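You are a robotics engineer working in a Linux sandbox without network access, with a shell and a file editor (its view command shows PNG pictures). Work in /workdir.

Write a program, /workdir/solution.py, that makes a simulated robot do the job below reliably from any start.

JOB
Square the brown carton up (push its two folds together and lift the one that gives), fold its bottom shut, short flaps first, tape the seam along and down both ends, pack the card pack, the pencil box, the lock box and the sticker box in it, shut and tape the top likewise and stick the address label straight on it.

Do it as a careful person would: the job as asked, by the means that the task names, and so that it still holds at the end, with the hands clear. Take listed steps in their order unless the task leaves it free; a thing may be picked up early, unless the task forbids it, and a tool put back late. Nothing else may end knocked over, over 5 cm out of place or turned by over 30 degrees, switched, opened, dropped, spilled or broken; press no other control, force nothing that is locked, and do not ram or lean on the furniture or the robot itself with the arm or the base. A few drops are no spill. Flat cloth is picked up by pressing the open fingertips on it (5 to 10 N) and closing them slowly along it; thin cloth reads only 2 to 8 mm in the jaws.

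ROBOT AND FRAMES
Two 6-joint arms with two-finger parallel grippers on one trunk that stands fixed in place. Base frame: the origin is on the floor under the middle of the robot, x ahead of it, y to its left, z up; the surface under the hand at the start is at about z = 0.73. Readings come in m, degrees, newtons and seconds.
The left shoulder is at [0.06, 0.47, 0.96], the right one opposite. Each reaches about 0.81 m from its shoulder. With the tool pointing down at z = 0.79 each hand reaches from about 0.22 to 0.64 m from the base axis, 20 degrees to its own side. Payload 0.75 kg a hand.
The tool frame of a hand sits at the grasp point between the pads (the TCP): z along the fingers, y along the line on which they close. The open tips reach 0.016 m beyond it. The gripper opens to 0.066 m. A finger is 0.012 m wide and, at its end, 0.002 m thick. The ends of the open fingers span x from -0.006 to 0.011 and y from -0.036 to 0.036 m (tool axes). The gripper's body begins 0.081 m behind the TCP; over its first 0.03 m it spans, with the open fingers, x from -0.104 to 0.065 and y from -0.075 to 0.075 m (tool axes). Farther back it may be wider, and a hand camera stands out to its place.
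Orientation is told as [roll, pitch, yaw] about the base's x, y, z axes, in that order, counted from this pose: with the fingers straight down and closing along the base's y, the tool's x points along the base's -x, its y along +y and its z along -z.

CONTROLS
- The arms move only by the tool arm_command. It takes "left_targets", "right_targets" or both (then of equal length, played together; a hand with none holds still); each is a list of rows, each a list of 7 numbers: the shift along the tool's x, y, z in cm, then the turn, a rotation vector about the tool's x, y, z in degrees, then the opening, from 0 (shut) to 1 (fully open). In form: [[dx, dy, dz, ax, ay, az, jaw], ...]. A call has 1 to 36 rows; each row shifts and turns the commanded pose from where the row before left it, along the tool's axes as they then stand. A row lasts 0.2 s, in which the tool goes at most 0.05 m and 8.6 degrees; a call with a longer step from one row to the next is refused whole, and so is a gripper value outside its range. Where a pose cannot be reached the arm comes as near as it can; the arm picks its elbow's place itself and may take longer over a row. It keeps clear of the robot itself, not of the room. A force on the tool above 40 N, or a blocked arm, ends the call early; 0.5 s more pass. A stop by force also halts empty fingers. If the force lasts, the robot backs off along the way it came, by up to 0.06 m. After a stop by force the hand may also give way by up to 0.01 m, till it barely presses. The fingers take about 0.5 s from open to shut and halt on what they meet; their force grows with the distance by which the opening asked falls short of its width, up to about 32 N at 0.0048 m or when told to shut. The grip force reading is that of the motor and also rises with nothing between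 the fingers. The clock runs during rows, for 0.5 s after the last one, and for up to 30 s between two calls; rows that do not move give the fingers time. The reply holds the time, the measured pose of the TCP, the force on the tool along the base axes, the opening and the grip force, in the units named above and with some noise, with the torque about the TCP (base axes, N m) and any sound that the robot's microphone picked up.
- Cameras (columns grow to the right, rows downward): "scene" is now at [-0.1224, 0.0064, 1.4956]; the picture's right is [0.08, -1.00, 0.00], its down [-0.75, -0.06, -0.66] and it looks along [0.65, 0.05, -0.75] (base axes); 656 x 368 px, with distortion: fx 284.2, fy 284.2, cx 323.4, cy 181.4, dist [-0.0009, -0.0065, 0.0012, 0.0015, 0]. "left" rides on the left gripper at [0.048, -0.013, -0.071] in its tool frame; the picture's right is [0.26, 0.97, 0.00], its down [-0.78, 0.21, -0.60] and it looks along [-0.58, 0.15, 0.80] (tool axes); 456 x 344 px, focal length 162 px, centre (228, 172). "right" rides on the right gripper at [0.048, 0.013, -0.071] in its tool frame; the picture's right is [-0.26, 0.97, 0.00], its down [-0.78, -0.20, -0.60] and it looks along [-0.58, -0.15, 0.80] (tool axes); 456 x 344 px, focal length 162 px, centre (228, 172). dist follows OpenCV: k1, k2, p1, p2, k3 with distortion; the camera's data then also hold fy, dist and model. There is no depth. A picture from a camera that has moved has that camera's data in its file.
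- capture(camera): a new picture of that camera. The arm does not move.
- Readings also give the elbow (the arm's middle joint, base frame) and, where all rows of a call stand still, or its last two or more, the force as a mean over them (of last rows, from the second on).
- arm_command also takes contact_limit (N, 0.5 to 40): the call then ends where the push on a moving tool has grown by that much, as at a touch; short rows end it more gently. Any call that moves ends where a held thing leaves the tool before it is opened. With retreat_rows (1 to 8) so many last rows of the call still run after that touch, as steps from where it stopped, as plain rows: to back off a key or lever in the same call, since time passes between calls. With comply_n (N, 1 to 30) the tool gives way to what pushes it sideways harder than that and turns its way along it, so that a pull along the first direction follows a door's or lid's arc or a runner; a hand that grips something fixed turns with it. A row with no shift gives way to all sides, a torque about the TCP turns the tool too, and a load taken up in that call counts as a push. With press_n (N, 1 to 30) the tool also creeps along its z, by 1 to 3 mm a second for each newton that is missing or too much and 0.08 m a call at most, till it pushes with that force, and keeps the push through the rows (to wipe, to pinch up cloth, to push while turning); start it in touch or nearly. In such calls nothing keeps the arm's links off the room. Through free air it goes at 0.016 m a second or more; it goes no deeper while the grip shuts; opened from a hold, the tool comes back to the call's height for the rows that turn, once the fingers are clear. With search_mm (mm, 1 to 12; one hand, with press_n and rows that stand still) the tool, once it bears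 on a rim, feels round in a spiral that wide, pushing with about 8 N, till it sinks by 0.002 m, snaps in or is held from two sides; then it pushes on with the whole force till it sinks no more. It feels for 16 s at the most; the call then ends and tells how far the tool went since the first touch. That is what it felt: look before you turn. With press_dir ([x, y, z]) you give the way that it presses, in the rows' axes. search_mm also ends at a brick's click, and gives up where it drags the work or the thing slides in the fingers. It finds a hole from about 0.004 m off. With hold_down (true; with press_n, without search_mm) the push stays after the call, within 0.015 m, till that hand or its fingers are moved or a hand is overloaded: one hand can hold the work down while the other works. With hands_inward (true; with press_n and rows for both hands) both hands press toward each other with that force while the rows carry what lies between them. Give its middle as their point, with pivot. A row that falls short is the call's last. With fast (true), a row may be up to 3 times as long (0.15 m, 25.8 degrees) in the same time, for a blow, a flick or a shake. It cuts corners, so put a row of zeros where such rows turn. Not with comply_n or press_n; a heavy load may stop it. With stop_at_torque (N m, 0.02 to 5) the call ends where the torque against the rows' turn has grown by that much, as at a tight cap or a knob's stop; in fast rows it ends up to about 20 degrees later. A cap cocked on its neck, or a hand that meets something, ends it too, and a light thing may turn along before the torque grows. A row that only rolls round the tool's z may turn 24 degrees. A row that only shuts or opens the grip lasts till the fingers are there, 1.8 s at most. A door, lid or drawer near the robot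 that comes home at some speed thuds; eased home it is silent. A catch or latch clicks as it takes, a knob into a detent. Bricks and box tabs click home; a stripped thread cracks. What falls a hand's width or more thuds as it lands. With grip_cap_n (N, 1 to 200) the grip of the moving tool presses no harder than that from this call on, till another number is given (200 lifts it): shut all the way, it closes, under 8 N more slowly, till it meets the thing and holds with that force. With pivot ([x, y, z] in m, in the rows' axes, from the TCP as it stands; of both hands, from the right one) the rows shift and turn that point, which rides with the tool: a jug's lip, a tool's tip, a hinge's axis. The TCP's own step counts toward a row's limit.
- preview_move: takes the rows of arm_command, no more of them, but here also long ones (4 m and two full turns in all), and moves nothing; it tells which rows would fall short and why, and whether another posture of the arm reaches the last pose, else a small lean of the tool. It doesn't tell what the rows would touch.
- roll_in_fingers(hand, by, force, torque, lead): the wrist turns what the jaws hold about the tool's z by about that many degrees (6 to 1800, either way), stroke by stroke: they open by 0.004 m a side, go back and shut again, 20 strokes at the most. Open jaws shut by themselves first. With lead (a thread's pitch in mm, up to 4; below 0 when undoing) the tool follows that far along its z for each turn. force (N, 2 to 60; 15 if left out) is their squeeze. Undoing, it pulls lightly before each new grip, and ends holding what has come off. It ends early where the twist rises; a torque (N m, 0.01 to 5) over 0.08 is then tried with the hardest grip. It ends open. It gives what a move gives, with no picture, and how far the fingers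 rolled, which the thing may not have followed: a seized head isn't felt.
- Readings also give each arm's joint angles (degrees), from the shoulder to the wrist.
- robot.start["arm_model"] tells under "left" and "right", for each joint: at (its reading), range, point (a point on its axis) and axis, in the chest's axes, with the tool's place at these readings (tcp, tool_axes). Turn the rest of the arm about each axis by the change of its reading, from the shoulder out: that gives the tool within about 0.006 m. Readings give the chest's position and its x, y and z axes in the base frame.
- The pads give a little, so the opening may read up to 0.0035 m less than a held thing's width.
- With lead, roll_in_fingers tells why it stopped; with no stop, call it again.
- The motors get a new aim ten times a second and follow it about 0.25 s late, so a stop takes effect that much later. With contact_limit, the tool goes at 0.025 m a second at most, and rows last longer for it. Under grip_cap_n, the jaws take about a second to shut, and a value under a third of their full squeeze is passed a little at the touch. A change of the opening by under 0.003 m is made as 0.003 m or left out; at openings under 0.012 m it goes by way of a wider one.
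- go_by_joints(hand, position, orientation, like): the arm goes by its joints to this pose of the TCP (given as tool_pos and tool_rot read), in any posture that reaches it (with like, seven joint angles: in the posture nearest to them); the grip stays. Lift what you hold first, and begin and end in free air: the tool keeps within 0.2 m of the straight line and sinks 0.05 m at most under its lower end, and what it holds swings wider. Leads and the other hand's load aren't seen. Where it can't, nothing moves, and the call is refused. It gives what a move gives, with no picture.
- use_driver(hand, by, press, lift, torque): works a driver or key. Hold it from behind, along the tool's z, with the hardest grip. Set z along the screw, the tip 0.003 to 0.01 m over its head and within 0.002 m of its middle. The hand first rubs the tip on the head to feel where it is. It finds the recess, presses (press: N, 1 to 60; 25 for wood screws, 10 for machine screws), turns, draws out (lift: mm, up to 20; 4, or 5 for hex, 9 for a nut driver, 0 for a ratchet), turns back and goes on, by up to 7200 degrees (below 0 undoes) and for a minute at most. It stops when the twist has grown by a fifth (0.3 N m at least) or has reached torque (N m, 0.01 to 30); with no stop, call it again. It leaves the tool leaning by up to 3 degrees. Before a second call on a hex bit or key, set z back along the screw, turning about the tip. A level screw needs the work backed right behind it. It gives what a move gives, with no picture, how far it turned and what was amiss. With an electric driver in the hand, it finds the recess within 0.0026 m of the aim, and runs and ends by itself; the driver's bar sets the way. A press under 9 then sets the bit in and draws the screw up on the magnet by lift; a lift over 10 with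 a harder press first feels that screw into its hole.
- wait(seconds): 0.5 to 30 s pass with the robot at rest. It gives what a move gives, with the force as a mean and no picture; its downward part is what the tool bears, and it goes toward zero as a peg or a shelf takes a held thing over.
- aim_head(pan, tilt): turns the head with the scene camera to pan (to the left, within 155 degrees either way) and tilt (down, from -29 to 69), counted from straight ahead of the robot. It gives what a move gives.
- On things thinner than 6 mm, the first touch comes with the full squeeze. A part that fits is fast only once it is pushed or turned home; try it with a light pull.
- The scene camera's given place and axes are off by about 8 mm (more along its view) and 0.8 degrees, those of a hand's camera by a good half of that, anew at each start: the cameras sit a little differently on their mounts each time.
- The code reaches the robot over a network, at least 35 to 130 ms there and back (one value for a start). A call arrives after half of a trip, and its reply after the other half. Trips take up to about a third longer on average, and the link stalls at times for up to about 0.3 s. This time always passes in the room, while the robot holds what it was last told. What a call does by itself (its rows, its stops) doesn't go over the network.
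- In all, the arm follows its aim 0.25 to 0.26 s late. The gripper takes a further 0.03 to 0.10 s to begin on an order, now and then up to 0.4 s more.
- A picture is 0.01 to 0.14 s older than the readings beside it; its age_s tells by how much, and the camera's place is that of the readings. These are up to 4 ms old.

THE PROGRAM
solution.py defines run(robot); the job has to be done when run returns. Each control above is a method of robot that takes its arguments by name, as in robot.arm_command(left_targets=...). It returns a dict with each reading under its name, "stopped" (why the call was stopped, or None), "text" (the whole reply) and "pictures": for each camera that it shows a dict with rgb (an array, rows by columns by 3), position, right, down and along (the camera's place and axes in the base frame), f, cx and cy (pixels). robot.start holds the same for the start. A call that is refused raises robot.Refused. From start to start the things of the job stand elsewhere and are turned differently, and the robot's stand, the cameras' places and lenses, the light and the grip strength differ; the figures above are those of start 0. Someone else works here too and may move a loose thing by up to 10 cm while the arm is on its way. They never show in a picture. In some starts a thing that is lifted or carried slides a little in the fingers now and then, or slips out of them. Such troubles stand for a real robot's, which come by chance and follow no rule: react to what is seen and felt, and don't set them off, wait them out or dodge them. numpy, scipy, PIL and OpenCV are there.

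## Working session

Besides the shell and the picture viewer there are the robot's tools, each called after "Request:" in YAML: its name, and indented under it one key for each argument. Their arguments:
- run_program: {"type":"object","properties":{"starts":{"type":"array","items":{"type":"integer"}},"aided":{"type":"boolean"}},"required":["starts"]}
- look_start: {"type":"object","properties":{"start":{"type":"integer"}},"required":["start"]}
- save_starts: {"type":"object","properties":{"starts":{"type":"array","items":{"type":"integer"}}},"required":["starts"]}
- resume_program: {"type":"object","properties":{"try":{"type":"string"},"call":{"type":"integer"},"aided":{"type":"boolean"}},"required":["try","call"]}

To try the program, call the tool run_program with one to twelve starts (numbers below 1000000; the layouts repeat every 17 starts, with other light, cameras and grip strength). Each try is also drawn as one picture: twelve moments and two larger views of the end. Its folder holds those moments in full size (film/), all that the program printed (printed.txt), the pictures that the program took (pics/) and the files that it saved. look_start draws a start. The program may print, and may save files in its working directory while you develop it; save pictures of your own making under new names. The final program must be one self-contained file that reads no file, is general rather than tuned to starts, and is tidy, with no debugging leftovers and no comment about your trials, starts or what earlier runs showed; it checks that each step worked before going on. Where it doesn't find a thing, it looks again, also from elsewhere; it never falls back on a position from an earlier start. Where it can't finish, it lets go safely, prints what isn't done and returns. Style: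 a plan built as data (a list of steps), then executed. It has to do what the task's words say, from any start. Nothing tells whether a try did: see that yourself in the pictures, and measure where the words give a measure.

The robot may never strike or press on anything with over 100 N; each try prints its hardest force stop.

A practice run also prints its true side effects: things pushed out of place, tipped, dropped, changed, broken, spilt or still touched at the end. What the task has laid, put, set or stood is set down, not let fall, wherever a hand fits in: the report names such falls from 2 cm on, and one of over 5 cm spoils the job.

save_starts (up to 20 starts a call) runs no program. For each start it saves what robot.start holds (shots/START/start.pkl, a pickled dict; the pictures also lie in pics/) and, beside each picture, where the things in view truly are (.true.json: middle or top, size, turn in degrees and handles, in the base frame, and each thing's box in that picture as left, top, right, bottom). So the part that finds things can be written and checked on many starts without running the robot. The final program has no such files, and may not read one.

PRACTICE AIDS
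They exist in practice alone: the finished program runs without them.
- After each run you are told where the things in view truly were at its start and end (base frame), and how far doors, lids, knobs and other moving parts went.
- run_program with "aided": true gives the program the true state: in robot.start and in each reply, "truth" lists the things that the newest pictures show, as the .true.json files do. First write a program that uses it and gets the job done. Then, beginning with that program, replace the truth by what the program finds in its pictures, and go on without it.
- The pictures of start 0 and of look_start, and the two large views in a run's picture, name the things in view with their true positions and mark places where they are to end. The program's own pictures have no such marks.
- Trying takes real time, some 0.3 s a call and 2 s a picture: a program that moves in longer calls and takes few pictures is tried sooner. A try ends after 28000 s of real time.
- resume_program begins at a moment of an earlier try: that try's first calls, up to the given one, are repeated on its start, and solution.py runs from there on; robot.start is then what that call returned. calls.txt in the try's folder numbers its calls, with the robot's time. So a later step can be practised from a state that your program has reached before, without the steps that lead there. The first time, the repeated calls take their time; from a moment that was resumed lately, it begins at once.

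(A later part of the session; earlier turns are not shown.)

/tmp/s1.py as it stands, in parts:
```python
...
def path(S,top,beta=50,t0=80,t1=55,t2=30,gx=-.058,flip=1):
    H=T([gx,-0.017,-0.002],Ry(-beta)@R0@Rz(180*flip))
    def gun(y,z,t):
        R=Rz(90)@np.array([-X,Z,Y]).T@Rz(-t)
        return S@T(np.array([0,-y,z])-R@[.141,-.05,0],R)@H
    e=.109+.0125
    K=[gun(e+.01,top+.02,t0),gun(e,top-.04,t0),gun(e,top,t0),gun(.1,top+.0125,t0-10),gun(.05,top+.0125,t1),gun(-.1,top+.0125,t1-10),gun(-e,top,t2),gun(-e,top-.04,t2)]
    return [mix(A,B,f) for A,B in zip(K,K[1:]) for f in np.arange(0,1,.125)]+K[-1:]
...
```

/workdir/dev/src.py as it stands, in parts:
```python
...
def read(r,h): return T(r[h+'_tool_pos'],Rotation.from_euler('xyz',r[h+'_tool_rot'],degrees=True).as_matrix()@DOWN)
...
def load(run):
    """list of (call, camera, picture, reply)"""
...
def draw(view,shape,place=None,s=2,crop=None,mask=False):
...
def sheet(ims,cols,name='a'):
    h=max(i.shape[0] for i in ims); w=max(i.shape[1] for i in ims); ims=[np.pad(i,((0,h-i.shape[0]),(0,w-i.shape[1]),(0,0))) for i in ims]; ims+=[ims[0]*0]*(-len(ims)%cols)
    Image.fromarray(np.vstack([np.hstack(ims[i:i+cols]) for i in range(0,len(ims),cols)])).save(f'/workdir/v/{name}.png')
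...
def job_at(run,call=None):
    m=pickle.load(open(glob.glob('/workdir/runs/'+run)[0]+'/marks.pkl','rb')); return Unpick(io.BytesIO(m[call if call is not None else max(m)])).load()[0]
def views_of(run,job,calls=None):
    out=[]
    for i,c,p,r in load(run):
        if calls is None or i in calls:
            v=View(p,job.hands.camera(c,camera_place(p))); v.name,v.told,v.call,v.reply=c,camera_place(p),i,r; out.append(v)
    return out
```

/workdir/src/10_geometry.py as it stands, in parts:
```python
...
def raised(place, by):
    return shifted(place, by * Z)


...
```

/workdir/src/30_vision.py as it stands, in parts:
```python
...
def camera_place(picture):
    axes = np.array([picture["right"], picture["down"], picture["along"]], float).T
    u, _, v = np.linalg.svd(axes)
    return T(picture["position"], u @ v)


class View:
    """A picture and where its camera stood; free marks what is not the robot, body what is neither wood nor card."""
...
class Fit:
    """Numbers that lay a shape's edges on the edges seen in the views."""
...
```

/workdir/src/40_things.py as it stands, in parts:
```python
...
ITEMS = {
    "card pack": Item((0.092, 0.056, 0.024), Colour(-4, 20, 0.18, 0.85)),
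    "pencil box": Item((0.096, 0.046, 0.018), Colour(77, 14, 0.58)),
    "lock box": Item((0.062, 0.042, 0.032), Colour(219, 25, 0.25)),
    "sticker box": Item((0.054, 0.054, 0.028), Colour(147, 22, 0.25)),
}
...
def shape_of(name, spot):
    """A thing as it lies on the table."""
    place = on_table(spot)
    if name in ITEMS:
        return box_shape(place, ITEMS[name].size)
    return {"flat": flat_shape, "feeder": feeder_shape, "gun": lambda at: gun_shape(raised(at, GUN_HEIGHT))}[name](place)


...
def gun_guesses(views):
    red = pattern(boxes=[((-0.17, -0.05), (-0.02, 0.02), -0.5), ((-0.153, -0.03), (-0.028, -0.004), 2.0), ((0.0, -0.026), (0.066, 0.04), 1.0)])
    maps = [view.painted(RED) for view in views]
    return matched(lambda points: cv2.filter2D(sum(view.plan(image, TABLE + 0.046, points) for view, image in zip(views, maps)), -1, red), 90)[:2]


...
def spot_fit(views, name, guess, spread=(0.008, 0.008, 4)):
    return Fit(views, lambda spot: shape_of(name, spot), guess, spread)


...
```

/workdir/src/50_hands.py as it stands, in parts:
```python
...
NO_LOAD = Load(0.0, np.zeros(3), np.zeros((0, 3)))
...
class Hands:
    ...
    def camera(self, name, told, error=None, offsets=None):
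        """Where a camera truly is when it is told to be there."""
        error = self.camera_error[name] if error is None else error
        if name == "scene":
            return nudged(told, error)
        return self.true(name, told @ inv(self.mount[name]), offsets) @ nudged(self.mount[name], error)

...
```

```bash
cd /workdir && cat dev/src.py && cat src/40_things.py
```

```text
import glob as _g
for _f in sorted(_g.glob('/workdir/src/*.py')): exec(compile(open(_f).read(),_f,'exec'))
import pickle,json,glob,os,sys,time
np.set_printoptions(precision=3,suppress=True,linewidth=190)
def read(r,h): return T(r[h+'_tool_pos'],Rotation.from_euler('xyz',r[h+'_tool_rot'],degrees=True).as_matrix()@DOWN)
from PIL import Image
def load(run):
    """list of (call, camera, picture, reply)"""
    d=glob.glob('/workdir/runs/'+run)[0]; out=[]; last={}; J={}
    for f in sorted(glob.glob(d+'/pics/*.json')): J[f]=json.load(open(f))
    used=set()
    for i,(n,k,r) in enumerate(x for x in pickle.load(open(d+"/log.pkl","rb")) if x[0]!='joints'):
        last=r={**last,**r}
        for c,p in r['pictures'].items():
            f=[x for x,j in J.items() if x not in used and x.endswith(c+'.json') and np.allclose(j['position'],p['position'],atol=1e-4) and abs(j.get('age_s',0)-p.get('age_s',0))<1e-4]
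            if f: used.add(f[0]); out.append((i,c,dict(p,rgb=np.array(Image.open(f[0].replace('.json','.png')).convert('RGB'))),r))
    return out
def draw(view,shape,place=None,s=2,crop=None,mask=False):
    im=view.rgb.copy()
    if mask: im[view.free<.5]=(im[view.free<.5]*.5+[0,0,90]).astype(np.uint8)
    im=cv2.resize(im,None,fx=s,fy=s,interpolation=cv2.INTER_CUBIC); P=Pieces(view,shape,place)
    if len(P.edge):
        P.nearest_edges()
        for e,f,t,h in zip(P.ends,P.found,P.trust,P.hidden[:,4]):
            a,b=((e+.5)*s-.5)*16; a,b=a*.75+b*.25,a*.25+b*.75
            cv2.line(im,tuple(a.astype(int)),tuple(b.astype(int)),(0,120,255) if h else (0,255,0) if t>.4 and abs(f)<1.5 else (255,0,0),1,cv2.LINE_AA,4)
    if crop: im=im[int(crop[1]*s):int(crop[3]*s),int(crop[0]*s):int(crop[2]*s)]
    return im
def sheet(ims,cols,name='a'):
    h=max(i.shape[0] for i in ims); w=max(i.shape[1] for i in ims); ims=[np.pad(i,((0,h-i.shape[0]),(0,w-i.shape[1]),(0,0))) for i in ims]; ims+=[ims[0]*0]*(-len(ims)%cols)
    Image.fromarray(np.vstack([np.hstack(ims[i:i+cols]) for i in range(0,len(ims),cols)])).save(f'/workdir/v/{name}.png')
SURVEYS={int(d.split('start')[1])%17:os.path.basename(d) for d in sorted(glob.glob('/workdir/runs/071_*'))+sorted(glob.glob('/workdir/runs/07[23]_*'))}
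def truth_of(L):
    tr={}
    for i,c,p,r in L:
        for t in r.get('truth',[]): tr[t['name']]=t
    return tr
def true_spots(tr):
    o={n:np.array([*tr[n]['centre'][:2],tr[n]['yaw']]) for n in ITEMS}
    c=tr['brown carton inside']; o['flat']=np.array([*(np.array(c['top'])+Rz(c['yaw']+90)@[.04,0,0])[:2],c['yaw']+90])
    o['gun']=np.array([*tr['red tape gun']['centre'][:2],tr['red tape gun']['yaw']]); t=tr['label feeder']; o['feeder']=np.array([*t['centre'][:2],t['yaw']+90]); return o
def miss(n,a,b):
    d=np.array(a)-b; d[2]=wrap(d[2],90 if n=='sticker box' else 180 if n in ITEMS else 360); return d*[1000,1000,1]
import io
class Unpick(pickle.Unpickler):
    def persistent_load(s,n): return globals()[n]
def job_at(run,call=None):
    m=pickle.load(open(glob.glob('/workdir/runs/'+run)[0]+'/marks.pkl','rb')); return Unpick(io.BytesIO(m[call if call is not None else max(m)])).load()[0]
def views_of(run,job,calls=None):
    out=[]
    for i,c,p,r in load(run):
        if calls is None or i in calls:
            v=View(p,job.hands.camera(c,camera_place(p))); v.name,v.told,v.call,v.reply=c,camera_place(p),i,r; out.append(v)
    return out
# ---------------------------------------------------------------- what the things look like

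Item = namedtuple("Item", "size colour")
ITEMS = {
    "card pack": Item((0.092, 0.056, 0.024), Colour(-4, 20, 0.18, 0.85)),
    "pencil box": Item((0.096, 0.046, 0.018), Colour(77, 14, 0.58)),
    "lock box": Item((0.062, 0.042, 0.032), Colour(219, 25, 0.25)),
    "sticker box": Item((0.054, 0.054, 0.028), Colour(147, 22, 0.25)),
}
RED = Colour(5, 16, 0.95)
WHITE = Colour(0, 180, 0.0, 0.13, 0.25)
DARK = Colour(0, 180, 0.0, 0.2, -9.0, -0.3)
BROWN = Colour(47, 18, 0.22, 0.62)
FEEDER_SIZE, LABEL_SIZE, LABEL_HEIGHT, LABEL_AHEAD = (0.118, 0.12, 0.075), (0.06, 0.076), 0.076, 0.053
LEAFLET_SIZE = (0.19, 0.42, 0.28)
FLAT_SIZE, FLAT_MIDDLE = (0.244, 0.36, 0.013), T([0, -0.075, 0])
GUN_HEIGHT, ROLL, ROLL_RADIUS, HUB_RADIUS = 0.029, np.array([0.033, 0.007, 0]), 0.056, 0.038
HANDLE = T([-0.0905, -0.017, -0.015]), (0.125, 0.022, 0.03)
NO_FACES = np.zeros((0, 4, 3))


def plain(lines):
    return np.tile(lines, (1, 2, 1))


def outline(faces):
    return plain(np.stack([faces, np.roll(faces, -1, axis=1)], 2).reshape(-1, 2, 3))


def joined(shapes):
    return tuple(np.concatenate(part) for part in zip(*shapes))


def rectangle(place, size):
    return app(place, np.array([[1, 1, 0], [-1, 1, 0], [-1, -1, 0], [1, -1, 0]]) * [size[0] / 2, size[1] / 2, 0])


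def box_shape(place, size):
    """Edges and faces of a box that stands on the origin of its place."""
    low, high = rectangle(place, size), rectangle(place @ T(size[2] * Z), size)
    after, before = [1, 2, 3, 0], [3, 0, 1, 2]
    edges = [(low, low[after], low[before], high), (high, high[after], high[before], low), (low, high, low[after], low[before])]
    return np.vstack([np.stack(edge, 1) for edge in edges]), np.vstack([[high], np.stack([low, low[after], high[after], high], 1)])


def label_shape(place):
    return outline(np.array([rectangle(place, LABEL_SIZE)])), NO_FACES


def feeder_shape(place):
    """The feeder; its x leads away from the label that sticks out of it."""
    return np.zeros((0, 4, 3)), box_shape(place, FEEDER_SIZE)[1]


def flat_shape(place):
    """The flat carton; its place is under the middle of the lower long wall, y toward the left fold."""
    lines = [[[x, y0, z0], [x, y1, z1]] for x in (-0.121, -0.044, 0.044, 0.121)
             for y0, z0, y1, z1 in ((0.104, 0.008, -0.044, 0.012), (-0.046, 0.012, -0.254, 0.012))]
    lines += [[[x0, y, z], [x1, y, z]] for y, z in ((0.105, 0.006), (-0.045, 0.012), (-0.255, 0.010))
              for x0, x1 in ((-0.121, -0.046), (-0.044, 0.044), (0.046, 0.121))]
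    return plain(app(place, lines)), NO_FACES


def roll_shape(place):
    """The upper side of the gun's roll; the gun's x leads from the handle to the roller, its z along the roll's axis."""
    turns = np.radians(np.arange(0, 360, 24))
    circle = np.stack([np.cos(turns), np.sin(turns), 0 * turns], 1)
    return outline(app(place, [ROLL + circle * radius * 1.007 + 0.024 * Z for radius in (ROLL_RADIUS, HUB_RADIUS)])), NO_FACES


def gun_shape(place):
    return joined([roll_shape(place), box_shape(place @ HANDLE[0], HANDLE[1])])


def shape_of(name, spot):
    """A thing as it lies on the table."""
    place = on_table(spot)
    if name in ITEMS:
        return box_shape(place, ITEMS[name].size)
    return {"flat": flat_shape, "feeder": feeder_shape, "gun": lambda at: gun_shape(raised(at, GUN_HEIGHT))}[name](place)


# ---------------------------------------------------------------- finding the things anywhere on the table

def colour_map(views, colour, height):
    """Seen from above: the share of the views that show this colour there."""
    votes = sum(view.plan(view.painted(colour), height) for view in views)
    return (votes / np.maximum(sum(view.plan(view.free, height) for view in views), 1)).astype(np.float32)


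def blur(image, width):
    return cv2.GaussianBlur(image, (0, 0), width / CELL)


def summits(merit, count):
    """The cells of the best few summits of a map."""
    tops = np.argwhere(merit == cv2.dilate(merit, np.ones((15, 15))))
    return [tuple(cell) for cell in tops[np.argsort(-merit[tuple(tops.T)])[:count]]]


def square_grid(half, spacing):
    steps = np.arange(-round(half / spacing), round(half / spacing) + 1) * spacing
    return np.stack(np.meshgrid(steps, steps, 0, indexing="ij"), -1)[:, :, 0]


def matched(merit_on, width):
    """Spots in the order of their merit; merit_on gives it for a turned grid of points."""
    found = []
    for turn in np.arange(-width, width + 1, 5.0):
        points = app(on_table([0.45, -0.15, turn]), square_grid(0.66, CELL))
        merit = merit_on(points) * (np.abs(points[..., :2] - [0.45, -0.15]) < [0.27, 0.58]).all(-1)
        found += [(merit[cell], [*points[cell][:2], turn]) for cell in summits(merit, 3)]
    return [spot for _, spot in sorted(found, key=lambda pair: -pair[0])]


def pattern(lines=(), boxes=()):
    """A small map round its middle, of lines and of weighted rectangles."""
    image = np.zeros((141, 141), np.float32)
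    cell = lambda point: (round(point[1] / CELL) + 70, round(point[0] / CELL) + 70)
    for start, end in lines:
        cv2.line(image, cell(start), cell(end), 1.0)
    for start, end, weight in boxes:
        cv2.rectangle(image, cell(start), cell(end), weight, -1)
    return image


def flat_guesses(views):
    lines = flat_shape(T())[0][:, :2]
    lengthwise = np.abs(lines[:, 1, 1] - lines[:, 0, 1]) > 0.01
    strangers = [view.free * (1 - view.painted(BROWN)) for view in views]

    def merit_on(points):
        merit = 0
        for view, strange in zip(views, strangers):
            tones, free, strange = (view.plan(image, TABLE + 0.01, points) for image in (view.tones, view.free, strange))
            for axis, chosen in enumerate((lengthwise, ~lengthwise)):
                smooth = gaussian_filter1d(tones, 3, axis=1 - axis)
                step = (gaussian_filter1d(smooth, 0.9, axis=axis, order=1) ** 2).sum(2)
                energy = np.sqrt(step + (1.5 * gaussian_filter1d(smooth[..., 0], 0.9, axis=axis, order=2).clip(0)) ** 2)
                edges = cv2.erode(free, np.ones((7, 7))) * energy / (energy + 0.014)
                edges = maximum_filter1d(edges - gaussian_filter1d(edges, 5, axis=axis), 3, axis=axis)
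                merit += cv2.filter2D(edges, -1, pattern(lines[chosen]), borderType=0)
            merit -= cv2.filter2D(strange, -1, pattern(boxes=[((-0.12, -0.25), (0.12, 0.1), 0.1)]), borderType=0)
        return merit

    return matched(merit_on, 75)[:8]


def gun_guesses(views):
    red = pattern(boxes=[((-0.17, -0.05), (-0.02, 0.02), -0.5), ((-0.153, -0.03), (-0.028, -0.004), 2.0), ((0.0, -0.026), (0.066, 0.04), 1.0)])
    maps = [view.painted(RED) for view in views]
    return matched(lambda points: cv2.filter2D(sum(view.plan(image, TABLE + 0.046, points) for view, image in zip(views, maps)), -1, red), 90)[:2]


def silhouette(views, masks, point, size, turns):
    """The spot near the point at which a box covers most of the masks, and how well it is filled."""
    grid, best = square_grid(0.15, 0.002) + [*point, TABLE], (0, None, -np.inf)
    maps = [view.plan(mask, TABLE, grid) for view, mask in zip(views, masks)]
    for turn in turns:
        merit, area = 0, 0
        for view, seen in zip(views, maps):
            shadow = view.on_level(view.pixels(box_points(on_table([*point, turn]), size, 1)), TABLE)
            hull = cv2.convexHull(((shadow[:, 1::-1] - point[::-1]) / 0.002 + 75).clip(0, 150).round().astype(np.int32))
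            stencil = cv2.fillConvexPoly(np.zeros((151, 151), np.float32), hull, 1.0)
            merit += cv2.filter2D(seen, -1, stencil, borderType=0)[55:96, 55:96]
            area += (stencil * (seen != 0)).sum()
        cell = np.unravel_index(merit.argmax(), merit.shape)
        best = max(best, (merit[cell] / max(area, 0.3 * stencil.sum()), [*grid[55:96, 55:96][cell][:2], turn], merit[cell]), key=lambda found: found[-1])
    return np.array(best[1]), best[0]


def find_feeder(views):
    level = TABLE + LABEL_HEIGHT
    white, dark = (sum(view.plan(view.painted(colour), level) for view in views) / len(views) for colour in (WHITE, DARK))
    merit = blur(white, 0.02) * np.roll(blur(dark, 0.025), -16, axis=0) * (1 - 2.5 * blur(white, 0.07)).clip(0)
    masks = [2 * np.maximum(view.body, 1 - view.free) - 1 for view in views]
    spot, filled = silhouette(views, masks, GRID[summits(merit, 1)[0]][:2] + [LABEL_AHEAD - 0.005, 0], FEEDER_SIZE, range(-44, 45, 4))
    return spot if filled > 0.5 else None


def find_item(views, name):
    size, colour = ITEMS[name]
    share, white, wood = (colour_map(views, paint, TABLE + size[2] * 0.7) for paint in (colour, WHITE, BROWN))
    merit = (blur(share, 0.028) - 1.5 * blur(share, 0.08)) * (0.3 + blur(white, 0.02)) * (0.3 + blur(wood, 0.08))
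    if merit.max() < 0.008:
        return None
    others = lambda view: sum(view.painted(item.colour) for other, item in ITEMS.items() if other != name)
    masks = [view.free * (2 * view.body * (1 - others(view)) - 1) for view in views]
    spot, filled = silhouette(views, masks, GRID[summits(merit, 1)[0]][:2], size, range(0, 180, 5))
    return spot if filled > 0.4 else None


def spot_fit(views, name, guess, spread=(0.008, 0.008, 4)):
    return Fit(views, lambda spot: shape_of(name, spot), guess, spread)


def find(views, name, last=None):
    """The spot of a thing wherever these views show it, or None; where it last was is looked at too."""
    if name == "feeder":
        return find_feeder(views)
    if name in ITEMS:
        spot = find_item(views, name)
        return spot if spot is None or len(views) == 1 else spot_fit(views, name, spot, (0.004, 0.004, 4)).values
    guesses = {"flat": flat_guesses, "gun": gun_guesses}[name](views) + ([] if last is None else [last])
    best = max((spot_fit(views, name, guess) for guess in guesses), key=lambda fit: fit.score ** 2 * fit.seen)
    return best.values if best.score > 0.5 and best.seen > 12 else None


def largest_patch(mask):
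    """The outline of the largest patch of a map, as points on the table."""
    contours = cv2.findContours(mask.astype(np.uint8), cv2.RETR_EXTERNAL, cv2.CHAIN_APPROX_NONE)[0]
    cells = max(contours, key=cv2.contourArea)[:, 0] if contours else np.zeros((0, 2), int)
    return GRID[cells[:, 1], cells[:, 0], :2]


def first_fall(light, shown):
    """The first column in which a map grows darker all along, and by how much."""
    fall = np.ma.median(np.ma.array(light[:, :-3] - light[:, 3:], mask=~(shown[:, :-3] & shown[:, 3:])), axis=0).filled(0)
    first = np.argmax(fall > min(0.2, 0.7 * fall.max()))
    return first + fall[first:first + 4].argmax() + 1, fall[first:first + 4].max()


def find_table(view):
    """The place of the near left corner of what the view shows of the table."""
    corners = []
    for turn in np.arange(-10, 10.1, 1.0):
        points = app(on_table([0.45, 0.25, turn]), square_grid(0.36, CELL))
        light, free = view.plan(view.tones, TABLE, points)[..., 0], view.plan(view.free, TABLE, points) > 0.9
        left, sharpness = first_fall(light[50:130, 90:], free[50:130, 90:])
        strip = light[69::-1, 40:90 + left].T
        near, more = first_fall(strip, np.isfinite(strip))
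        corners.append((sharpness + 0.3 * more - 0.01 * abs(turn), T(points[69 - near, 90 + left], Rz(turn))))
    return max(corners, key=lambda pair: pair[0])[1]


def find_leaflet(view):
    """The spot of the folded card that stands at the back, or None."""
    white = view.plan(view.painted(WHITE._replace(darkest=0.1)), TABLE) * (GRID[..., 1] > -0.6)
    rim = largest_patch(cv2.morphologyEx(white, cv2.MORPH_CLOSE, np.ones((7, 7))) > 0.5)
    if len(rim) < 120:
        return None
    turn = max(range(-25, 26), key=lambda turn: np.histogram(along := rim @ Rz(turn)[:2, 0], 1, along.min() + np.array([0, 0.012]))[0][0])
    local = rim @ Rz(turn)[:2, :2]
    foot = local[local[:, 0] < local[:, 0].min() + 0.015]
    return np.array([*Rz(turn)[:2, :2] @ [foot[:, 0].min() + LEAFLET_SIZE[0] / 2, foot[:, 1].max() - LEAFLET_SIZE[1] / 2], turn])


def boxes_of(name, spot):
    """Boxes that hold a thing on the table."""
    place = on_table(spot)
    if name == "gun":
        return [(place @ T(ROLL), (0.112, 0.066, 0.058)), (place @ T(ROLL), (0.066, 0.112, 0.058)), (place @ T(ROLL), (0.094, 0.094, 0.058)),
                (place @ T([-0.09, -0.017, 0]), (0.127, 0.024, 0.046)), (place @ T([0.105, -0.04, 0]), (0.1, 0.046, 0.056))]
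    if name == "feeder":
        return [(place, FEEDER_SIZE), (place @ T([-LABEL_AHEAD, 0, LABEL_HEIGHT - 0.003]), (*LABEL_SIZE, 0.004))]
    if name == "leaflet":
        return [(place, (*LEAFLET_SIZE[:2], 0.1)), (place, (0.12, LEAFLET_SIZE[1], 0.19)), (place, (0.06, *LEAFLET_SIZE[1:]))]
    return [(place @ FLAT_MIDDLE, FLAT_SIZE)] if name == "flat" else [(place, ITEMS[name].size)]
```

```bash
cd /workdir && cat > dev/t24.py <<'EOF'
import sys,re,time; sys.path.insert(0,'/workdir/dev')
from src import *
run='115_start52'; job=job_at(run,249); V=views_of(run,job,(251,252))
print(job.spots['gun'],[t for t in V[0].reply.get('truth',[]) if 'gun' in t['name']])
ims=[]
for g in gun_guesses(V)+[job.spots['gun']]:
    f=spot_fit(V,'gun',g); print(g,f.values,f.score,f.seen)
for v in V: ims.append(draw(v,shape_of('gun',f.values),s=1.5))
sheet(ims,2)
EOF
python3 dev/t24.py
```

```text
[ 0.471 -0.61  -7.183] [{'name': 'red tape gun', 'centre': [0.472, -0.613, 0.759], 'size': [0.307, 0.125, 0.058], 'yaw': -8.0, 'tilt': 0, 'foot_top_z': [0.73, 0.788], 'handles': [[0.377, -0.617, 0.759]]}]
[np.float64(0.4780413662652629), np.float64(-0.6171762855475194), np.float64(-15.0)] [ 0.475 -0.62  -8.381] 0.42320596934424015 65
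[np.float64(0.47787026101986596), np.float64(-0.6138871075495466), np.float64(-10.0)] [ 0.475 -0.619 -7.774] 0.431130777447211 66
[ 0.471 -0.61  -7.183] [ 0.477 -0.62  -7.733] 0.4058406439946054 64
```

View /workdir/v/a.png

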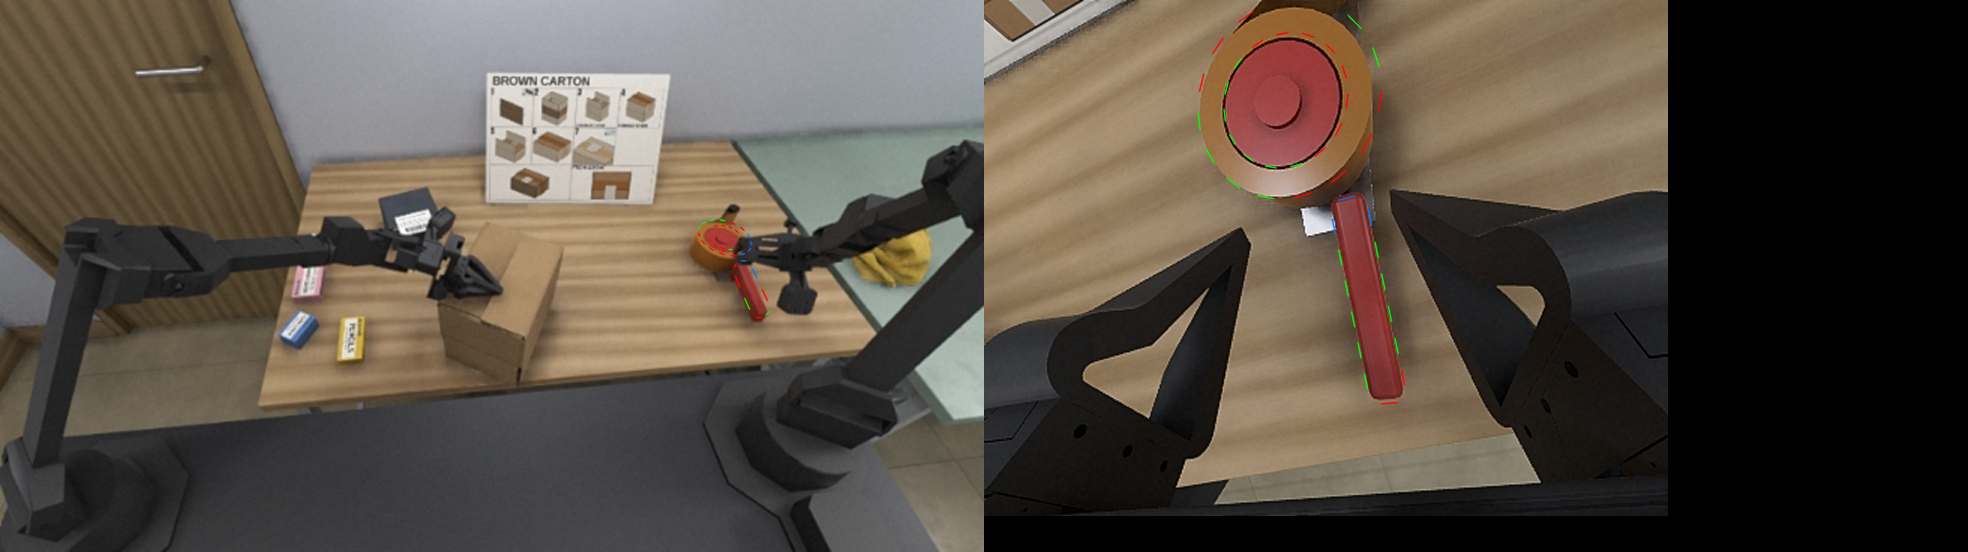

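```bash
cd /workdir && for r in 50 52 55 56 60; do echo "--- $r"; grep -B5 -A2 "held thing left" runs/115_start$r/log.txt | cut -c1-190; done; cat src/55_survey.py; sed -n '/^class Fit/,$p' src/30_vision.py
```

```text
--- 50
#50 97s take:move l 278,70,755 e 1,-3,4 F -1,-0,3 g 65.9 | 
#51 98s take:settle l 276,74,749 e -1,2,-2 F -0,1,2 g 65.9 | 
#52 98s take:settle l 277,72,751 e 0,-1,-0 F 1,0,-2 g 65.9 | 
#53 101s take:grip l 277,70,752 e -0,-2,1 F -0,1,0 g 55.7 | 
#54 102s take:move l 276,71,795 e -1,-1,-2 F 0,-1,-4 g 55.7 | 
   STOP stopped in row 5 (left hand): the held thing left the tool; the commanded pose is now the measured one
Trouble in the step 'make room': what the left hand carried has slipped out of its fingers
   TRUE at trouble LW=2
--- 52
#68 121s take:travel l 519,93,788 e -1,3,-3 F -7,8,1 g 65.5 | 
#69 122s take:settle l 522,91,788 e 2,1,-2 F 1,1,-0 g 65.5 | 
#70 123s take:settle l 521,90,788 e 1,0,-3 F 3,-3,-1 g 65.5 | 
#71 124s take:move l 530,90,751 e -0,-0,-1 F -8,7,2 g 65.5 | 
#72 126s take:grip l 531,90,751 e 1,-0,-1 F -5,5,2 g 52.9 | 
   STOP stopped in row 4 (left hand): the held thing left the tool; the commanded pose is now the measured one
Trouble in the step 'make room': what the left hand carried has slipped out of its fingers
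   TRUE at trouble LW=2
--- 55
#343 626s take:settle l 335,264,787 e -4,1,-4 F -0,1,-3 g 60.0 | 
#344 627s take:settle l 338,264,790 e -1,0,-1 F -1,-0,-4 g 60.0 | 
#345 628s take:move l 337,259,750 e 1,-1,-1 F 0,1,3 g 60.0 | 
#346 631s take:grip l 336,258,750 e -0,-2,-2 F -1,1,4 g 41.0 | 
#347 633s take:move l 337,263,795 e -1,0,-2 F -0,1,-5 g 41.0 | 
   STOP stopped in row 5 (left hand): the held thing left the tool; the commanded pose is now the measured one
Trouble in the step 'pack the lock box': what the left hand carried has slipped out of its fingers
   TRUE at trouble BTF=-26 FTF=-27 LBF=90 LW=87 at 336,-37,777 yaw -33
--- 56
#44 88s put_down:move l 332,290,800 e 2,-0,-1 F -1,1,-4 g 65.6 | 
#47 94s take:travel l 470,30,815 e -0,0,-1 F -6,7,2 g 65.6 | 
#50 95s take:travel l 470,28,790 e 0,-1,-0 F 1,-1,2 g 65.6 | 
#51 97s take:move l 476,21,752 e -1,-1,-0 F -7,7,3 g 65.6 | 
#52 100s take:grip l 478,20,752 e 1,-2,0 F -4,6,1 g 44.8 | 
   STOP stopped in row 4 (left hand): the held thing left the tool; the commanded pose is now the measured one
Trouble in the step 'make room': what the left hand carried has slipped out of its fingers
   TRUE at trouble LW=2
--
#85 145s take:travel l 328,175,814 e -0,-0,-2 F 4,-3,-3 g 59.9 | 
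#88 146s take:travel l 329,179,791 e -2,0,0 F -0,-2,2 g 59.9 | 
#89 148s take:move l 330,180,750 e -2,1,-1 F -1,1,1 g 59.9 | 
#90 151s take:grip l 328,181,749 e -3,2,-2 F -2,1,2 g 41.3 | 
#91 152s take:move l 329,180,793 e -2,2,-4 F -0,-0,-3 g 41.3 | 
   STOP stopped in row 6 (left hand): the held thing left the tool; the commanded pose is now the measured one
Trouble in the step 'make room': what the left hand carried has slipped out of its fingers
   TRUE at trouble LW=2
--- 60
#26 63s make_room:travel l 348,361,994 e 1,1,0 F 5,-2,1 g 66.0 | r 347,-360,995 e -0,0,1 F 4,2,1 g 66.0 | 
#30 72s take:travel l 338,124,816 e -0,-1,-0 F -3,5,1 g 66.0 | 
#33 73s take:travel l 337,127,790 e -0,0,-1 F 2,-1,2 g 66.0 | 
#34 74s take:move l 337,126,750 e -1,0,-1 F -0,-1,2 g 66.0 | 
#35 77s take:grip l 336,127,749 e -1,1,-2 F -0,0,3 g 44.7 | 
   STOP stopped in row 4 (left hand): the held thing left the tool; the commanded pose is now the measured one
Trouble in the step 'make room': what the left hand carried has slipped out of its fingers
   TRUE at trouble LW=2
# ---------------------------------------------------------------- tuning the arms and cameras to the things

SURVEY = {
    "left": [[24, 35, 78, 44, 73, -144], [65, 3, 101, -18, 59, -38], [51, 0, 144, 159, 20, -13],
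             [40, 46, 41, 23, 99, 10], [13, 30, 98, 66, 69, 91], [64, 1, 114, -19, 29, 163]],
    "right": [[35, 44, 52, 12, 91, -117], [16, 25, 99, 45, 69, -59], [40, -3, 148, 131, 19, -16],
              [67, -2, 112, -30, 58, -57], [55, 6, 103, -6, 54, 58], [6, 30, 94, 53, 77, 104]],
}
OFFSET_SPREAD = [1.0, 1.4, 1.4, 3.0, 2.5, 3.0]
MOUNT_SPREAD = [0.0025] * 3 + [0.35] * 3
SCENE_SPREAD = [0.006] * 3 + [0.8] * 3


def tune(hands, views, spots):
    """Sets the joints' offsets and the cameras' errors, and gives the things' true spots, that explain all views at once."""
    names, cameras = list(spots), ["scene", *SIDE]
    all_of = lambda places: joined([shape_of(name, spot) for name, spot in zip(names, places)])
    rough = np.array([spots[name] for name in names])
    offsets, shifts = {}, []
    for hand in SIDE:
        own = [view for view in views if view.name == hand]
        moved = lambda shift: rough + shift + np.radians(shift[2]) * (rough - rough.mean(0)) @ np.array([[0, 1, 0], [-1, 0, 0], [0, 0, 0]])
        fits = [Fit(own, lambda values: all_of(moved(values[6:])), [0] * 6 + start, OFFSET_SPREAD + [0.012, 0.012, 0.8],
                    lambda values: [hands.camera(hand, view.told, np.zeros(6), values[:6]) for view in own])
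                for start in ([0, 0, 0], [0.012, 0, 0], [-0.012, 0, 0])]
        best = max(fits, key=lambda fit: fit.score)
        offsets[hand] = best.values[:6]
        shifts.append(moved(best.values[6:]))
    placed = np.mean(shifts, axis=0)
    scene = [view for view in views if view.name == "scene"]
    error = Fit(scene, lambda values: all_of(placed), np.zeros(6), SCENE_SPREAD, lambda values: [nudged(view.told, values) for view in scene]).values

    def places(values):
        errors, turns = dict(zip(cameras, values[:18].reshape(3, 6))), dict(zip(SIDE, values[18:30].reshape(2, 6)))
        return [hands.camera(view.name, view.told, errors[view.name], turns.get(view.name)) for view in views]

    spread = SCENE_SPREAD + MOUNT_SPREAD * 2 + OFFSET_SPREAD * 2 + [0.02, 0.02, 10] * len(names)
    fit = Fit(views, lambda values: all_of(values[30:].reshape(-1, 3)), np.r_[np.zeros(30), placed.ravel()], spread, places,
              start=np.r_[error, np.zeros(12), offsets["left"], offsets["right"], placed.ravel()], rounds=5)
    if fit.score < 0.55:
        raise Trouble("the pictures of the three cameras do not agree")
    hands.camera_error = dict(zip(cameras, fit.values[:18].reshape(3, 6)))
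    hands.offsets = dict(zip(SIDE, fit.values[18:30].reshape(2, 6)))
    hands.aim = {hand: hands.at(hand) for hand in SIDE}
    for view in views:
        view.place = hands.camera(view.name, view.told)
    return dict(zip(names, fit.values[30:].reshape(-1, 3)))


class Fit:
    """Numbers that lay a shape's edges on the edges seen in the views."""

    def __init__(self, views, shape, guess, spread, places=None, start=None, rounds=3):
        self.views, self.shape = views, shape
        self.places = places or (lambda values: [view.place for view in views])
        self.guess, self.spread = np.array(guess, float), np.array(spread, float)
        self.values, self.score, self.seen, self.doubt = self.guess if start is None else start, 0.0, 0, self.spread
        for narrow in (1.0, 0.35) if start is None else ():
            self.search(narrow)
        for _ in range(rounds):
            self.refine()

    def cut(self):
        shape = self.shape(self.values)
        return [(k, pieces) for k, place in enumerate(self.places(self.values))
                for pieces in [Pieces(self.views[k], shape, place)] if len(pieces.edge)]

    def slopes(self, parts):
        def shifts(values):
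            edges, places = self.shape(values)[0], self.places(values)
            return np.concatenate([pieces.shift(edges, places[k]) for k, pieces in parts])

        here = shifts(self.values)
        return here, np.array([(shifts(self.values + step) - here) * 20 for step in np.diag(self.spread / 20)]).T

    def search(self, narrow):
        parts = self.cut()
        if not parts:
            return
        for _, pieces in parts:
            pieces.look(1)
        here, slopes = self.slopes(parts)
        reach = int(np.clip(2.5 * narrow * np.percentile(np.linalg.norm(slopes, axis=1), 85), 5, 70))
        for _, pieces in parts:
            pieces.look(reach)
        strength = np.concatenate([np.where(pieces.hidden, 0.4, pieces.strength) for _, pieces in parts])
        random = np.random.default_rng(0)
        rows, start = np.arange(len(here)), (self.values - self.guess) / self.spread
        best, width = np.zeros((1, len(start))), narrow
        for blur in np.geomspace(max(reach / 10, 1), 0.7, 6):
            soft = gaussian_filter1d(maximum_filter1d(strength, 1 + 2 * int(blur / 1.5), axis=1), blur, axis=1)
            soft[:, [0, -1]] = 0.25
            tries = best[random.integers(len(best), size=3000)]
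            tries = np.vstack([best, tries + random.normal(size=tries.shape) * width * (random.random(tries.shape) < 0.7)])
            at = np.clip(np.rint(tries @ slopes.T + here + reach), 0, 2 * reach).astype(int)
            merit = soft[rows, at].sum(1) - 0.25 * ((tries + start) ** 2).sum(1)
            best, width = tries[np.argsort(-merit)[:40]], width * 0.55
        self.values = self.values + best[0] * self.spread

    def refine(self):
        parts = self.parts = self.cut()
        if not parts:
            return
        for _, pieces in parts:
            pieces.nearest_edges()
        here, slopes = self.slopes(parts)
        wanted = np.concatenate([pieces.found for _, pieces in parts]) - here
        trust = np.concatenate([pieces.trust for _, pieces in parts])
        start, step = (self.values - self.guess) / self.spread, np.zeros(len(self.guess))
        for _ in range(6):
            miss = wanted - slopes @ step
            weight = trust / (1 + (miss / 0.9) ** 2)
            normal = slopes.T @ (slopes * weight[:, None]) + np.eye(len(step))
            step = np.linalg.solve(normal, slopes.T @ (weight * wanted) - start)
        self.values = self.values + step * self.spread
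        self.doubt = np.sqrt(np.diag(np.linalg.inv(normal))) * self.spread
        shown = ~np.concatenate([pieces.hidden[:, 4] for _, pieces in parts])
        self.seen = int(shown.sum())
        self.score = float((trust * np.exp(-(miss / 1.6) ** 2)).sum() / (self.seen + 2))
```

```bash
cd /workdir && cat src/60_holds.py src/77_turn.py; grep -n "ITEMS\[" src/*.py | wc -l
```

```text
# ---------------------------------------------------------------- where the hands go on the carton

END = {"left": 1.0, "right": -1.0}
DIAGONAL, AJAR = 36.0, 0.12
TIP_CORNER = (-0.006, 0, 0.016)
ROLLER, ROLLER_RADIUS = np.array([0.136, -0.051, 0]), 0.0135
GUN_HANGING = T([-0.05, -0.018, -0.002], Ry(-41) @ DOWN @ Rz(180))


def fold_touch(flat, hand, y, z, lean):
    """Both fingertips against one fold of the flat carton. With their heels on the table, the lean sets how high they meet it."""
    heel = 0.015 * np.sin(np.radians(lean)) + (hand == "left") * np.interp(lean, (17, 27), (0, 0.005))
    return flat @ tip([0, y, max(z, heel)], Rz(-90 * END[hand]) @ Ry(-lean) @ DOWN, TIP_CORNER)


def opening(flat, angle, roll, leans, force):
    """Both hands pushing on the folds while the carton opens to this angle, rolled over its right lower crease."""
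    crease = np.array([-HALF_LONG, BOARD])
    left = crease + (2 * HALF_LONG + BOARD) * Rz(roll)[:2, 0] - [0, 0.002 - roll * 0.0003]
    right = crease + (2 * HALF_WIDE + BOARD) * Rz(180 - angle + roll)[:2, 0] - [0, 0.006 - roll * 0.0003]
    push = flat[:3, :3] @ [0, *unit(left - right) * force]
    pushes = -push * [1, 1, 0] - (0.15 * force + np.interp(angle, (16, 35), (2.5, 0))) * Z, push
    return {hand: (fold_touch(flat, hand, *point, lean), push) for hand, point, lean, push in zip(SIDE, (left, right), leans, pushes)}


def roof_pinch(skew, pitch=30):
    """The right hand on the upper bottom flap of the lying carton, in the carton's place; the flap bends with the pitch."""
    hinge = (HALF_WIDE + BOARD / 2) * Rz(skew)[:, 0] + [0, -0.005, LONG_HINGE]
    return T(hinge, Ry(pitch)) @ T((FLAP - 0.012) * Z, Ry(90) @ Rz(25) @ pointing(X, -Z))


def flap_pinch(place, flap, angle, skew=0.0, slack=0.0, firm=0.0):
    """The outer fingertip on a flap, whose end clears the inner finger by the slack; in a firm pinch the fingers lie along it.

    Gives the pose, the way that the finger pushes, and the jaws' opening.
    """
    along, reach, tilt, leans = {0: (-0.086, 0.05, -12 - 18 * firm, (25, 6, 22, 40, 40)),
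                                 2: (-0.012 - 0.06 * firm, 0.056 - 0.031 * firm, 0, (25, 6, 20, 28, 28))}.get(flap, (0, 0.054, 0, (30, 6, 24, 43, 48)))
    lean = np.interp(angle, (-40, 0, 45, 90, 115), leans) * (1 - firm) - angle * firm
    across = np.radians(min(abs(angle + lean), 90))
    gap = BOARD * np.cos(across) + (FLAP - reach) * np.sin(across) + slack
    hinge = place @ T(turn=Rz(90 * flap - 90)) @ T([along, (HALF_WIDE, HALF_LONG)[flap % 2], (LONG_HINGE, SHORT_HINGE)[flap % 2]], Rz(skew))
    pose = hinge @ tip(Rx(angle) @ [0, BOARD, reach], Rx(-lean) @ Ry(tilt) @ DOWN, (0, gap / 2, 0.016))
    return pose @ T(turn=Rz(180 * (flap > 0))), -hinge[:3, :3] @ Rx(angle) @ Y, gap / WIDE_OPEN


def toggle(place, x, y, z, lean=33, away=0):
    """The right hand's open fingers over both short flaps, leaning over the right wall."""
    return place @ tip([x, y, SHORT_HINGE + z], Rx(away) @ Ry(-lean) @ DOWN)


def straddling(place):
    """The right hand's open fingers, one on each long flap."""
    return place @ tip([0, -0.012, LID], Rz(-90) @ DOWN)


def holding(place, x, y, z=0.0, lean=72):
    """The left hand's lower finger on the shut flaps: either steep, on its tip, or flat, on its back. In between, its tip digs in."""
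    return place @ tip([x, y, LID + z + 0.004 * (lean > 60)], Rz(-90) @ Rx(-lean) @ Ry(-12) @ DOWN, (0, AJAR * WIDE_OPEN / 2, 0.016))


def item_grip(turn, pitch, along=0.0, height=0.005):
    """The fingers on the long sides of a box, in the box's place."""
    return T(turn=Rz(turn)) @ tip([along, 0, height + 0.006 * abs(np.sin(np.radians(pitch)))], Ry(pitch) @ DOWN)


def stack_place(place, y, height):
    """The place of a box in the carton, so far along the seam; its x leads toward the middle."""
    return place @ T([0, y, 2 * BOARD - ON_BOTTOM + height], Rz(-90 * np.sign(y)))


def spreading(place, hand, angle):
    """Shut fingers inside a long flap, pushing it outward to this angle; the left hand has the right flap."""
    side = place @ T(turn=Rz(90 + 90 * END[hand]))
    return side @ tip([HALF_WIDE, 0, LONG_HINGE] + Ry(-angle) @ [-0.004, 0, 0.058], Rx(12 - 12 * END[hand]) @ Ry(12) @ DOWN)


def gun_grip(roll):
    """The right hand on the gun's handle, so aslant that the handle's tail soon rests against the hand."""
    return T([-0.05, -0.017, -0.002], Rx(roll) @ Ry(-36) @ DOWN @ Rz(180))


def gun_at(place, y, z, raise_by, x=0.0):
    """The gun's place with its roller's middle there and its handle raised toward the near end."""
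    turn = np.array([-Y, Z, -X]).T @ Rz(-raise_by)
    return place @ T(np.array([x, y, z]) - turn @ ROLLER, turn)


def corner_grip(line, hand, roll, pitch, off=0.0):
    """Open fingers round an upright edge of the carton; the line's x runs through two such edges."""
    end = END[hand]
    turn = pointing(-end * X, end * Y)
    turn = turn if turn[2, 0] > 0 else turn @ Rz(180)
    return line @ T(turn=Rx(-roll)) @ T([end * 0.102, 0, 0], Rz(DIAGONAL - 45)) @ tip([end * off, 0, 0], Ry(-end * pitch) @ turn)


# ---------------------------------------------------------------- turning the carton over and packing it

SQUEEZE, MID_AIR = 12.0, T([0.385, -0.04, TABLE + 0.204], Rz(100))


def turn_over(job):
    """Both hands clamp the carton by two opposite upright edges and roll it over between them."""
    hands = job.hands
    if job.carton.height == ON_BOTTOM:
        return
    job.maybe = [job.carton, Carton(job.chosen["packing"], 0.0, OPEN, ON_BOTTOM)]
    hands.rest()
    if not job.see_carton(*SIDE, shift=0.015, flaps=0.5):
        raise Trouble("the carton is not where it was")
    start, end = diagonal(job.carton.spot, ON_FLAPS - FLIP_HEIGHT), diagonal(job.chosen["packing"], ON_BOTTOM + FLIP_HEIGHT, True)

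    def clamp(states, force=SQUEEZE, **pace):
        hands.move({hand: [pressing(hand, corner_grip(line, hand, *state), -END[hand] * force * line[:3, 0]) for line, *state in states]
                    for hand in SIDE}, **pace)
        if force and np.linalg.norm(hands.tips("left") - hands.tips("right")) < 0.175:
            raise Trouble("the carton is not between the hands")

    hands.travel({hand: hands.hovering(hand, corner_grip(start, hand, 0, FLIP_PITCH, 0.045), 0.02) for hand in SIDE}, {hand: 1 for hand in SIDE})
    job.confirm_carton()
    clamp([(start, 0, FLIP_PITCH, 0.04)], 0, step=0.012)
    hands.settle(*SIDE, within=0.003)
    clamp([(start, 0, FLIP_PITCH, 0.005)], 0, step=0.01)
    clamp([(start, 0, FLIP_PITCH)], step=0.008)
    leg = lambda low, share: T([*mix(low, MID_AIR, share ** 2)[:2, 3], mix(low, MID_AIR, share)[2, 3]], mix(low, MID_AIR, share ** 2)[:3, :3])
    clamp([(leg(start, share), 0, FLIP_PITCH * (1 - share)) for share in shares(7)], step=0.015, turn=5)
    clamp([(MID_AIR, roll, 0) for roll in sweep(0, 180, 6)], turn=6.5)
    clamp([(leg(end, 1 - share), 180, -FLIP_PITCH * share) for share in shares(9)[:-1]], step=0.015, turn=5)
    clamp([(raised(end, -0.005), 180, -FLIP_PITCH)], step=0.005)
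    clamp([(end, 180, -FLIP_PITCH, 0.02), (raised(end, 0.015), 180, -FLIP_PITCH, 0.045)], 0, step=0.01)
    job.note_carton(job.maybe[1])
    job.creased = job.taped = False
    hands.rest()
    if not job.see_carton(*SIDE, shift=0.015, flaps=6):
        raise Trouble("the carton does not stand on its bottom")
    job.maybe = []


def spread_flaps(job):
    """Bends the long flaps outward, so that the hand fits in between them."""
    hands, place = job.hands, place_of(job.carton)
    hands.travel({hand: raised(spreading(place, hand, 14), 0.045) for hand in SIDE}, {hand: 0 for hand in SIDE})
    job.confirm_carton()
    hands.move({hand: spreading(place, hand, 14) for hand in SIDE}, step=0.015)
    outward = lambda hand, angle: place[:3, :3] @ Rz(90 + 90 * END[hand]) @ Ry(-angle) @ X
    hands.move({hand: [pressing(hand, spreading(place, hand, angle), 6 * outward(hand, angle)) for angle in sweep(0, -58, 6)] for hand in SIDE}, step=0.008)
    hands.move({hand: [spreading(place, hand, -12), raised(spreading(place, hand, -12), 0.05)] for hand in SIDE}, step=0.015)
    job.note_carton(flaps=(SPREAD, job.carton.flaps[1], SPREAD, job.carton.flaps[3]))
    hands.rest()
    if not job.see_carton(*SIDE, flaps=(10, 3, 10, 3)) or max(job.carton.flaps[::2]) > -15:
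        raise Trouble("the long flaps have not stayed open")


def in_carton(job, name):
    """Whether the left hand's camera, from over the carton, sees a box's colour in it."""
    view = job.hands.view("left")
    inside = rectangle(raised(on_table(job.carton.spot), 0.04), (2 * HALF_WIDE, 2 * HALF_LONG))
    return view.share(view.painted(ITEMS[name].colour), [inside]) > 0.012


def pack(job, name):
    """Stacks a box in one half of the carton."""
    hands = job.hands

    def choose():
        grip = packing_grip(job, name, job.spots[name])
        if grip is None:
            raise Trouble(f"the {name} lies where the hand cannot take it for packing")
        return "left", grip

    if name not in job.spots:
        hands.travel({"left": packing_way(hands, place_of(job.carton), name, item_grip(0, 6, 0))[0]}, {"left": 1})
        if in_carton(job, name):
            return
    job.look_for(name, "left")
    for _ in range(3):
        if packing_grip(job, name, job.spots[name]) is None:
            park(job, name)
    _, grip = take(job, name, choose)
    hands.travel({"left": packing_way(hands, place_of(job.carton), name, grip)[0]})
    still_holding(job, "left", name)
    if not job.see_carton("right", shift=0.004, flaps=2):
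        job.find_carton()
    above, between, inside = packing_way(hands, place_of(job.carton), name, grip)
    hands.move({"left": above})
    hands.settle("left")
    hands.move({"left": [between, raised(inside, 0.015)]}, step=0.015)
    set_down(job, "left", name, inside)
    hands.move({"left": [between, above]}, step=0.02)
    if not in_carton(job, name):
        raise Trouble(f"the {name} is not to be seen in the carton")

15
```

```bash
cd /workdir && cat > dev/t25.py <<'EOF'
import sys,re,time; sys.path.insert(0,'/workdir/dev')
from src import *
for d in sorted(glob.glob('/workdir/runs/'+sys.argv[1])):
    run=os.path.basename(d); txt=open(d+'/log.txt').read(); job=job_at(run); L=load(run); byc={i:(c,p,r) for i,c,p,r in L}; out=[]
    for m in re.finditer(r'#(\d+) \d+s (take|take_gun):travel (\w) (-?\d+),(-?\d+),(\d+)',txt):
        n=int(m[1]); hand={'l':'left','r':'right'}[m[3]]; ks=[k for k in (n+1,n+2,n+3) if k in byc and byc[k][0]==hand]
        if not ks: continue
        c,p,r=byc[ks[0]]; job.hands.load[hand]=NO_LOAD; v=View(p,job.hands.camera(c,camera_place(p))); at=np.array([int(m[4]),int(m[5])])/1000
        names=[t for t in r['truth'] if t['name'] in ITEMS] if m[2]=='take' else [t for t in r['truth'] if 'gun' in t['name']]
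        if not names: continue
        t=min(names,key=lambda t:np.linalg.norm(at-t['centre'][:2])); name=t['name'] if m[2]=='take' else 'gun'; spot=np.array([*t['centre'][:2],t['yaw']])
        def fit(): return Fit([v],lambda q:shape_of(name,q[:3]),[*spot,0],(.008,.008,4,.005),lambda q:[raised(v.place,q[3])])
        f=fit(); s=f"{name[:4]} {f.score:.2f} {(f.values[:2]-spot[:2])[0]*1000:.0f},{(f.values[:2]-spot[:2])[1]*1000:.0f},dz{f.values[3]*1000:.0f}"
        if name in ITEMS:
            it=ITEMS[name]; a,b,cc=it.size; sc=[]
            for w in ((a,cc,b),(b,cc,a)):
                ITEMS[name]=it._replace(size=w); sc.append(fit().score)
            ITEMS[name]=it; s+=f" ({sc[0]:.2f} {sc[1]:.2f})"
        out.append(s)
    print(run,' | '.join(out))
EOF
python3 dev/t25.py '115_start5[0-7]'
```

```text
115_start50 lock 0.80 10,-1,dz-0 (0.38 0.56) | card 0.89 10,-2,dz1 (0.30 0.02) | card 0.89 10,-1,dz1 (0.30 0.02) | gun 0.79 14,1,dz2 | card 0.85 9,-0,dz-1 (0.07 0.15) | penc 0.82 10,-2,dz-2 (0.31 0.00) | lock 0.81 9,-2,dz-1 (0.41 0.62) | stic 0.82 9,-1,dz-1 (0.46 0.46) | gun 0.76 15,0,dz2
115_start51 stic 0.84 -3,-1,dz1 (0.32 0.32) | gun 0.78 -1,-1,dz3 | card 0.87 -4,1,dz1 (0.28 0.40) | penc 0.81 -3,-0,dz-1 (0.45 0.63) | lock 0.83 -4,-0,dz-0 (0.40 0.62) | stic 0.82 -5,1,dz1 (0.36 0.36) | gun 0.80 -2,-1,dz3
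115_start52 lock 0.81 -1,0,dz-2 (0.40 0.57) | card 0.89 -2,-2,dz-2 (0.35 0.00) | stic 0.89 -3,-2,dz-1 (0.56 0.56) | stic 0.84 -2,-1,dz-2 (0.30 0.30) | gun 0.82 9,-4,dz7 | gun 0.82 9,-4,dz7 | gun 0.82 9,-4,dz7
115_start54 lock 0.82 3,0,dz-1 (0.40 0.67) | stic 0.80 4,-0,dz-0 (0.44 0.44) | card 0.89 4,-1,dz-0 (0.36 0.00) | gun 0.78 12,1,dz3
115_start55 penc 0.84 8,1,dz-0 (0.36 0.05) | card 0.89 9,0,dz1 (0.34 0.00) | gun 0.81 16,2,dz3 | card 0.86 9,-2,dz1 (0.40 0.08) | penc 0.81 9,-1,dz-1 (0.40 0.28) | lock 0.79 9,-0,dz-1 (0.33 0.62) | lock 0.40 5,3,dz0 (0.78 0.37) | lock 0.41 6,2,dz0 (0.77 0.37) | lock 0.42 6,3,dz0 (0.77 0.37) | lock 0.41 6,3,dz0 (0.77 0.37) | lock 0.41 8,-3,dz1 (0.78 0.37) | lock 0.41 5,3,dz0 (0.77 0.37) | lock 0.40 6,3,dz0 (0.78 0.37) | lock 0.42 5,3,dz0 (0.77 0.37)
115_start56 card 0.88 2,-2,dz-4 (0.34 0.13) | penc 0.85 1,-0,dz-3 (0.33 0.07) | penc 0.85 1,-1,dz-4 (0.32 0.24) | lock 0.81 1,0,dz-5 (0.49 0.65) | gun 0.80 5,3,dz1 | card 0.87 2,-0,dz-4 (0.45 0.40) | penc 0.81 2,-1,dz-5 (0.45 0.66) | lock 0.80 3,-2,dz-5 (0.49 0.60) | stic 0.79 2,-1,dz-4 (0.30 0.30) | gun 0.82 5,3,dz1
115_start57 penc 0.76 -4,6,dz-1 (0.52 0.24) | stic 0.83 -2,4,dz-1 (0.32 0.32) | gun 0.79 10,8,dz2 | card 0.88 -5,6,dz1 (0.36 0.49) | penc 0.83 -3,4,dz-2 (0.38 0.57) | lock 0.81 -3,7,dz-1 (0.42 0.62) | stic 0.80 -5,6,dz1 (0.33 0.33) | stic 0.80 -5,6,dz1 (0.33 0.33) | gun 0.80 9,7,dz2
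```

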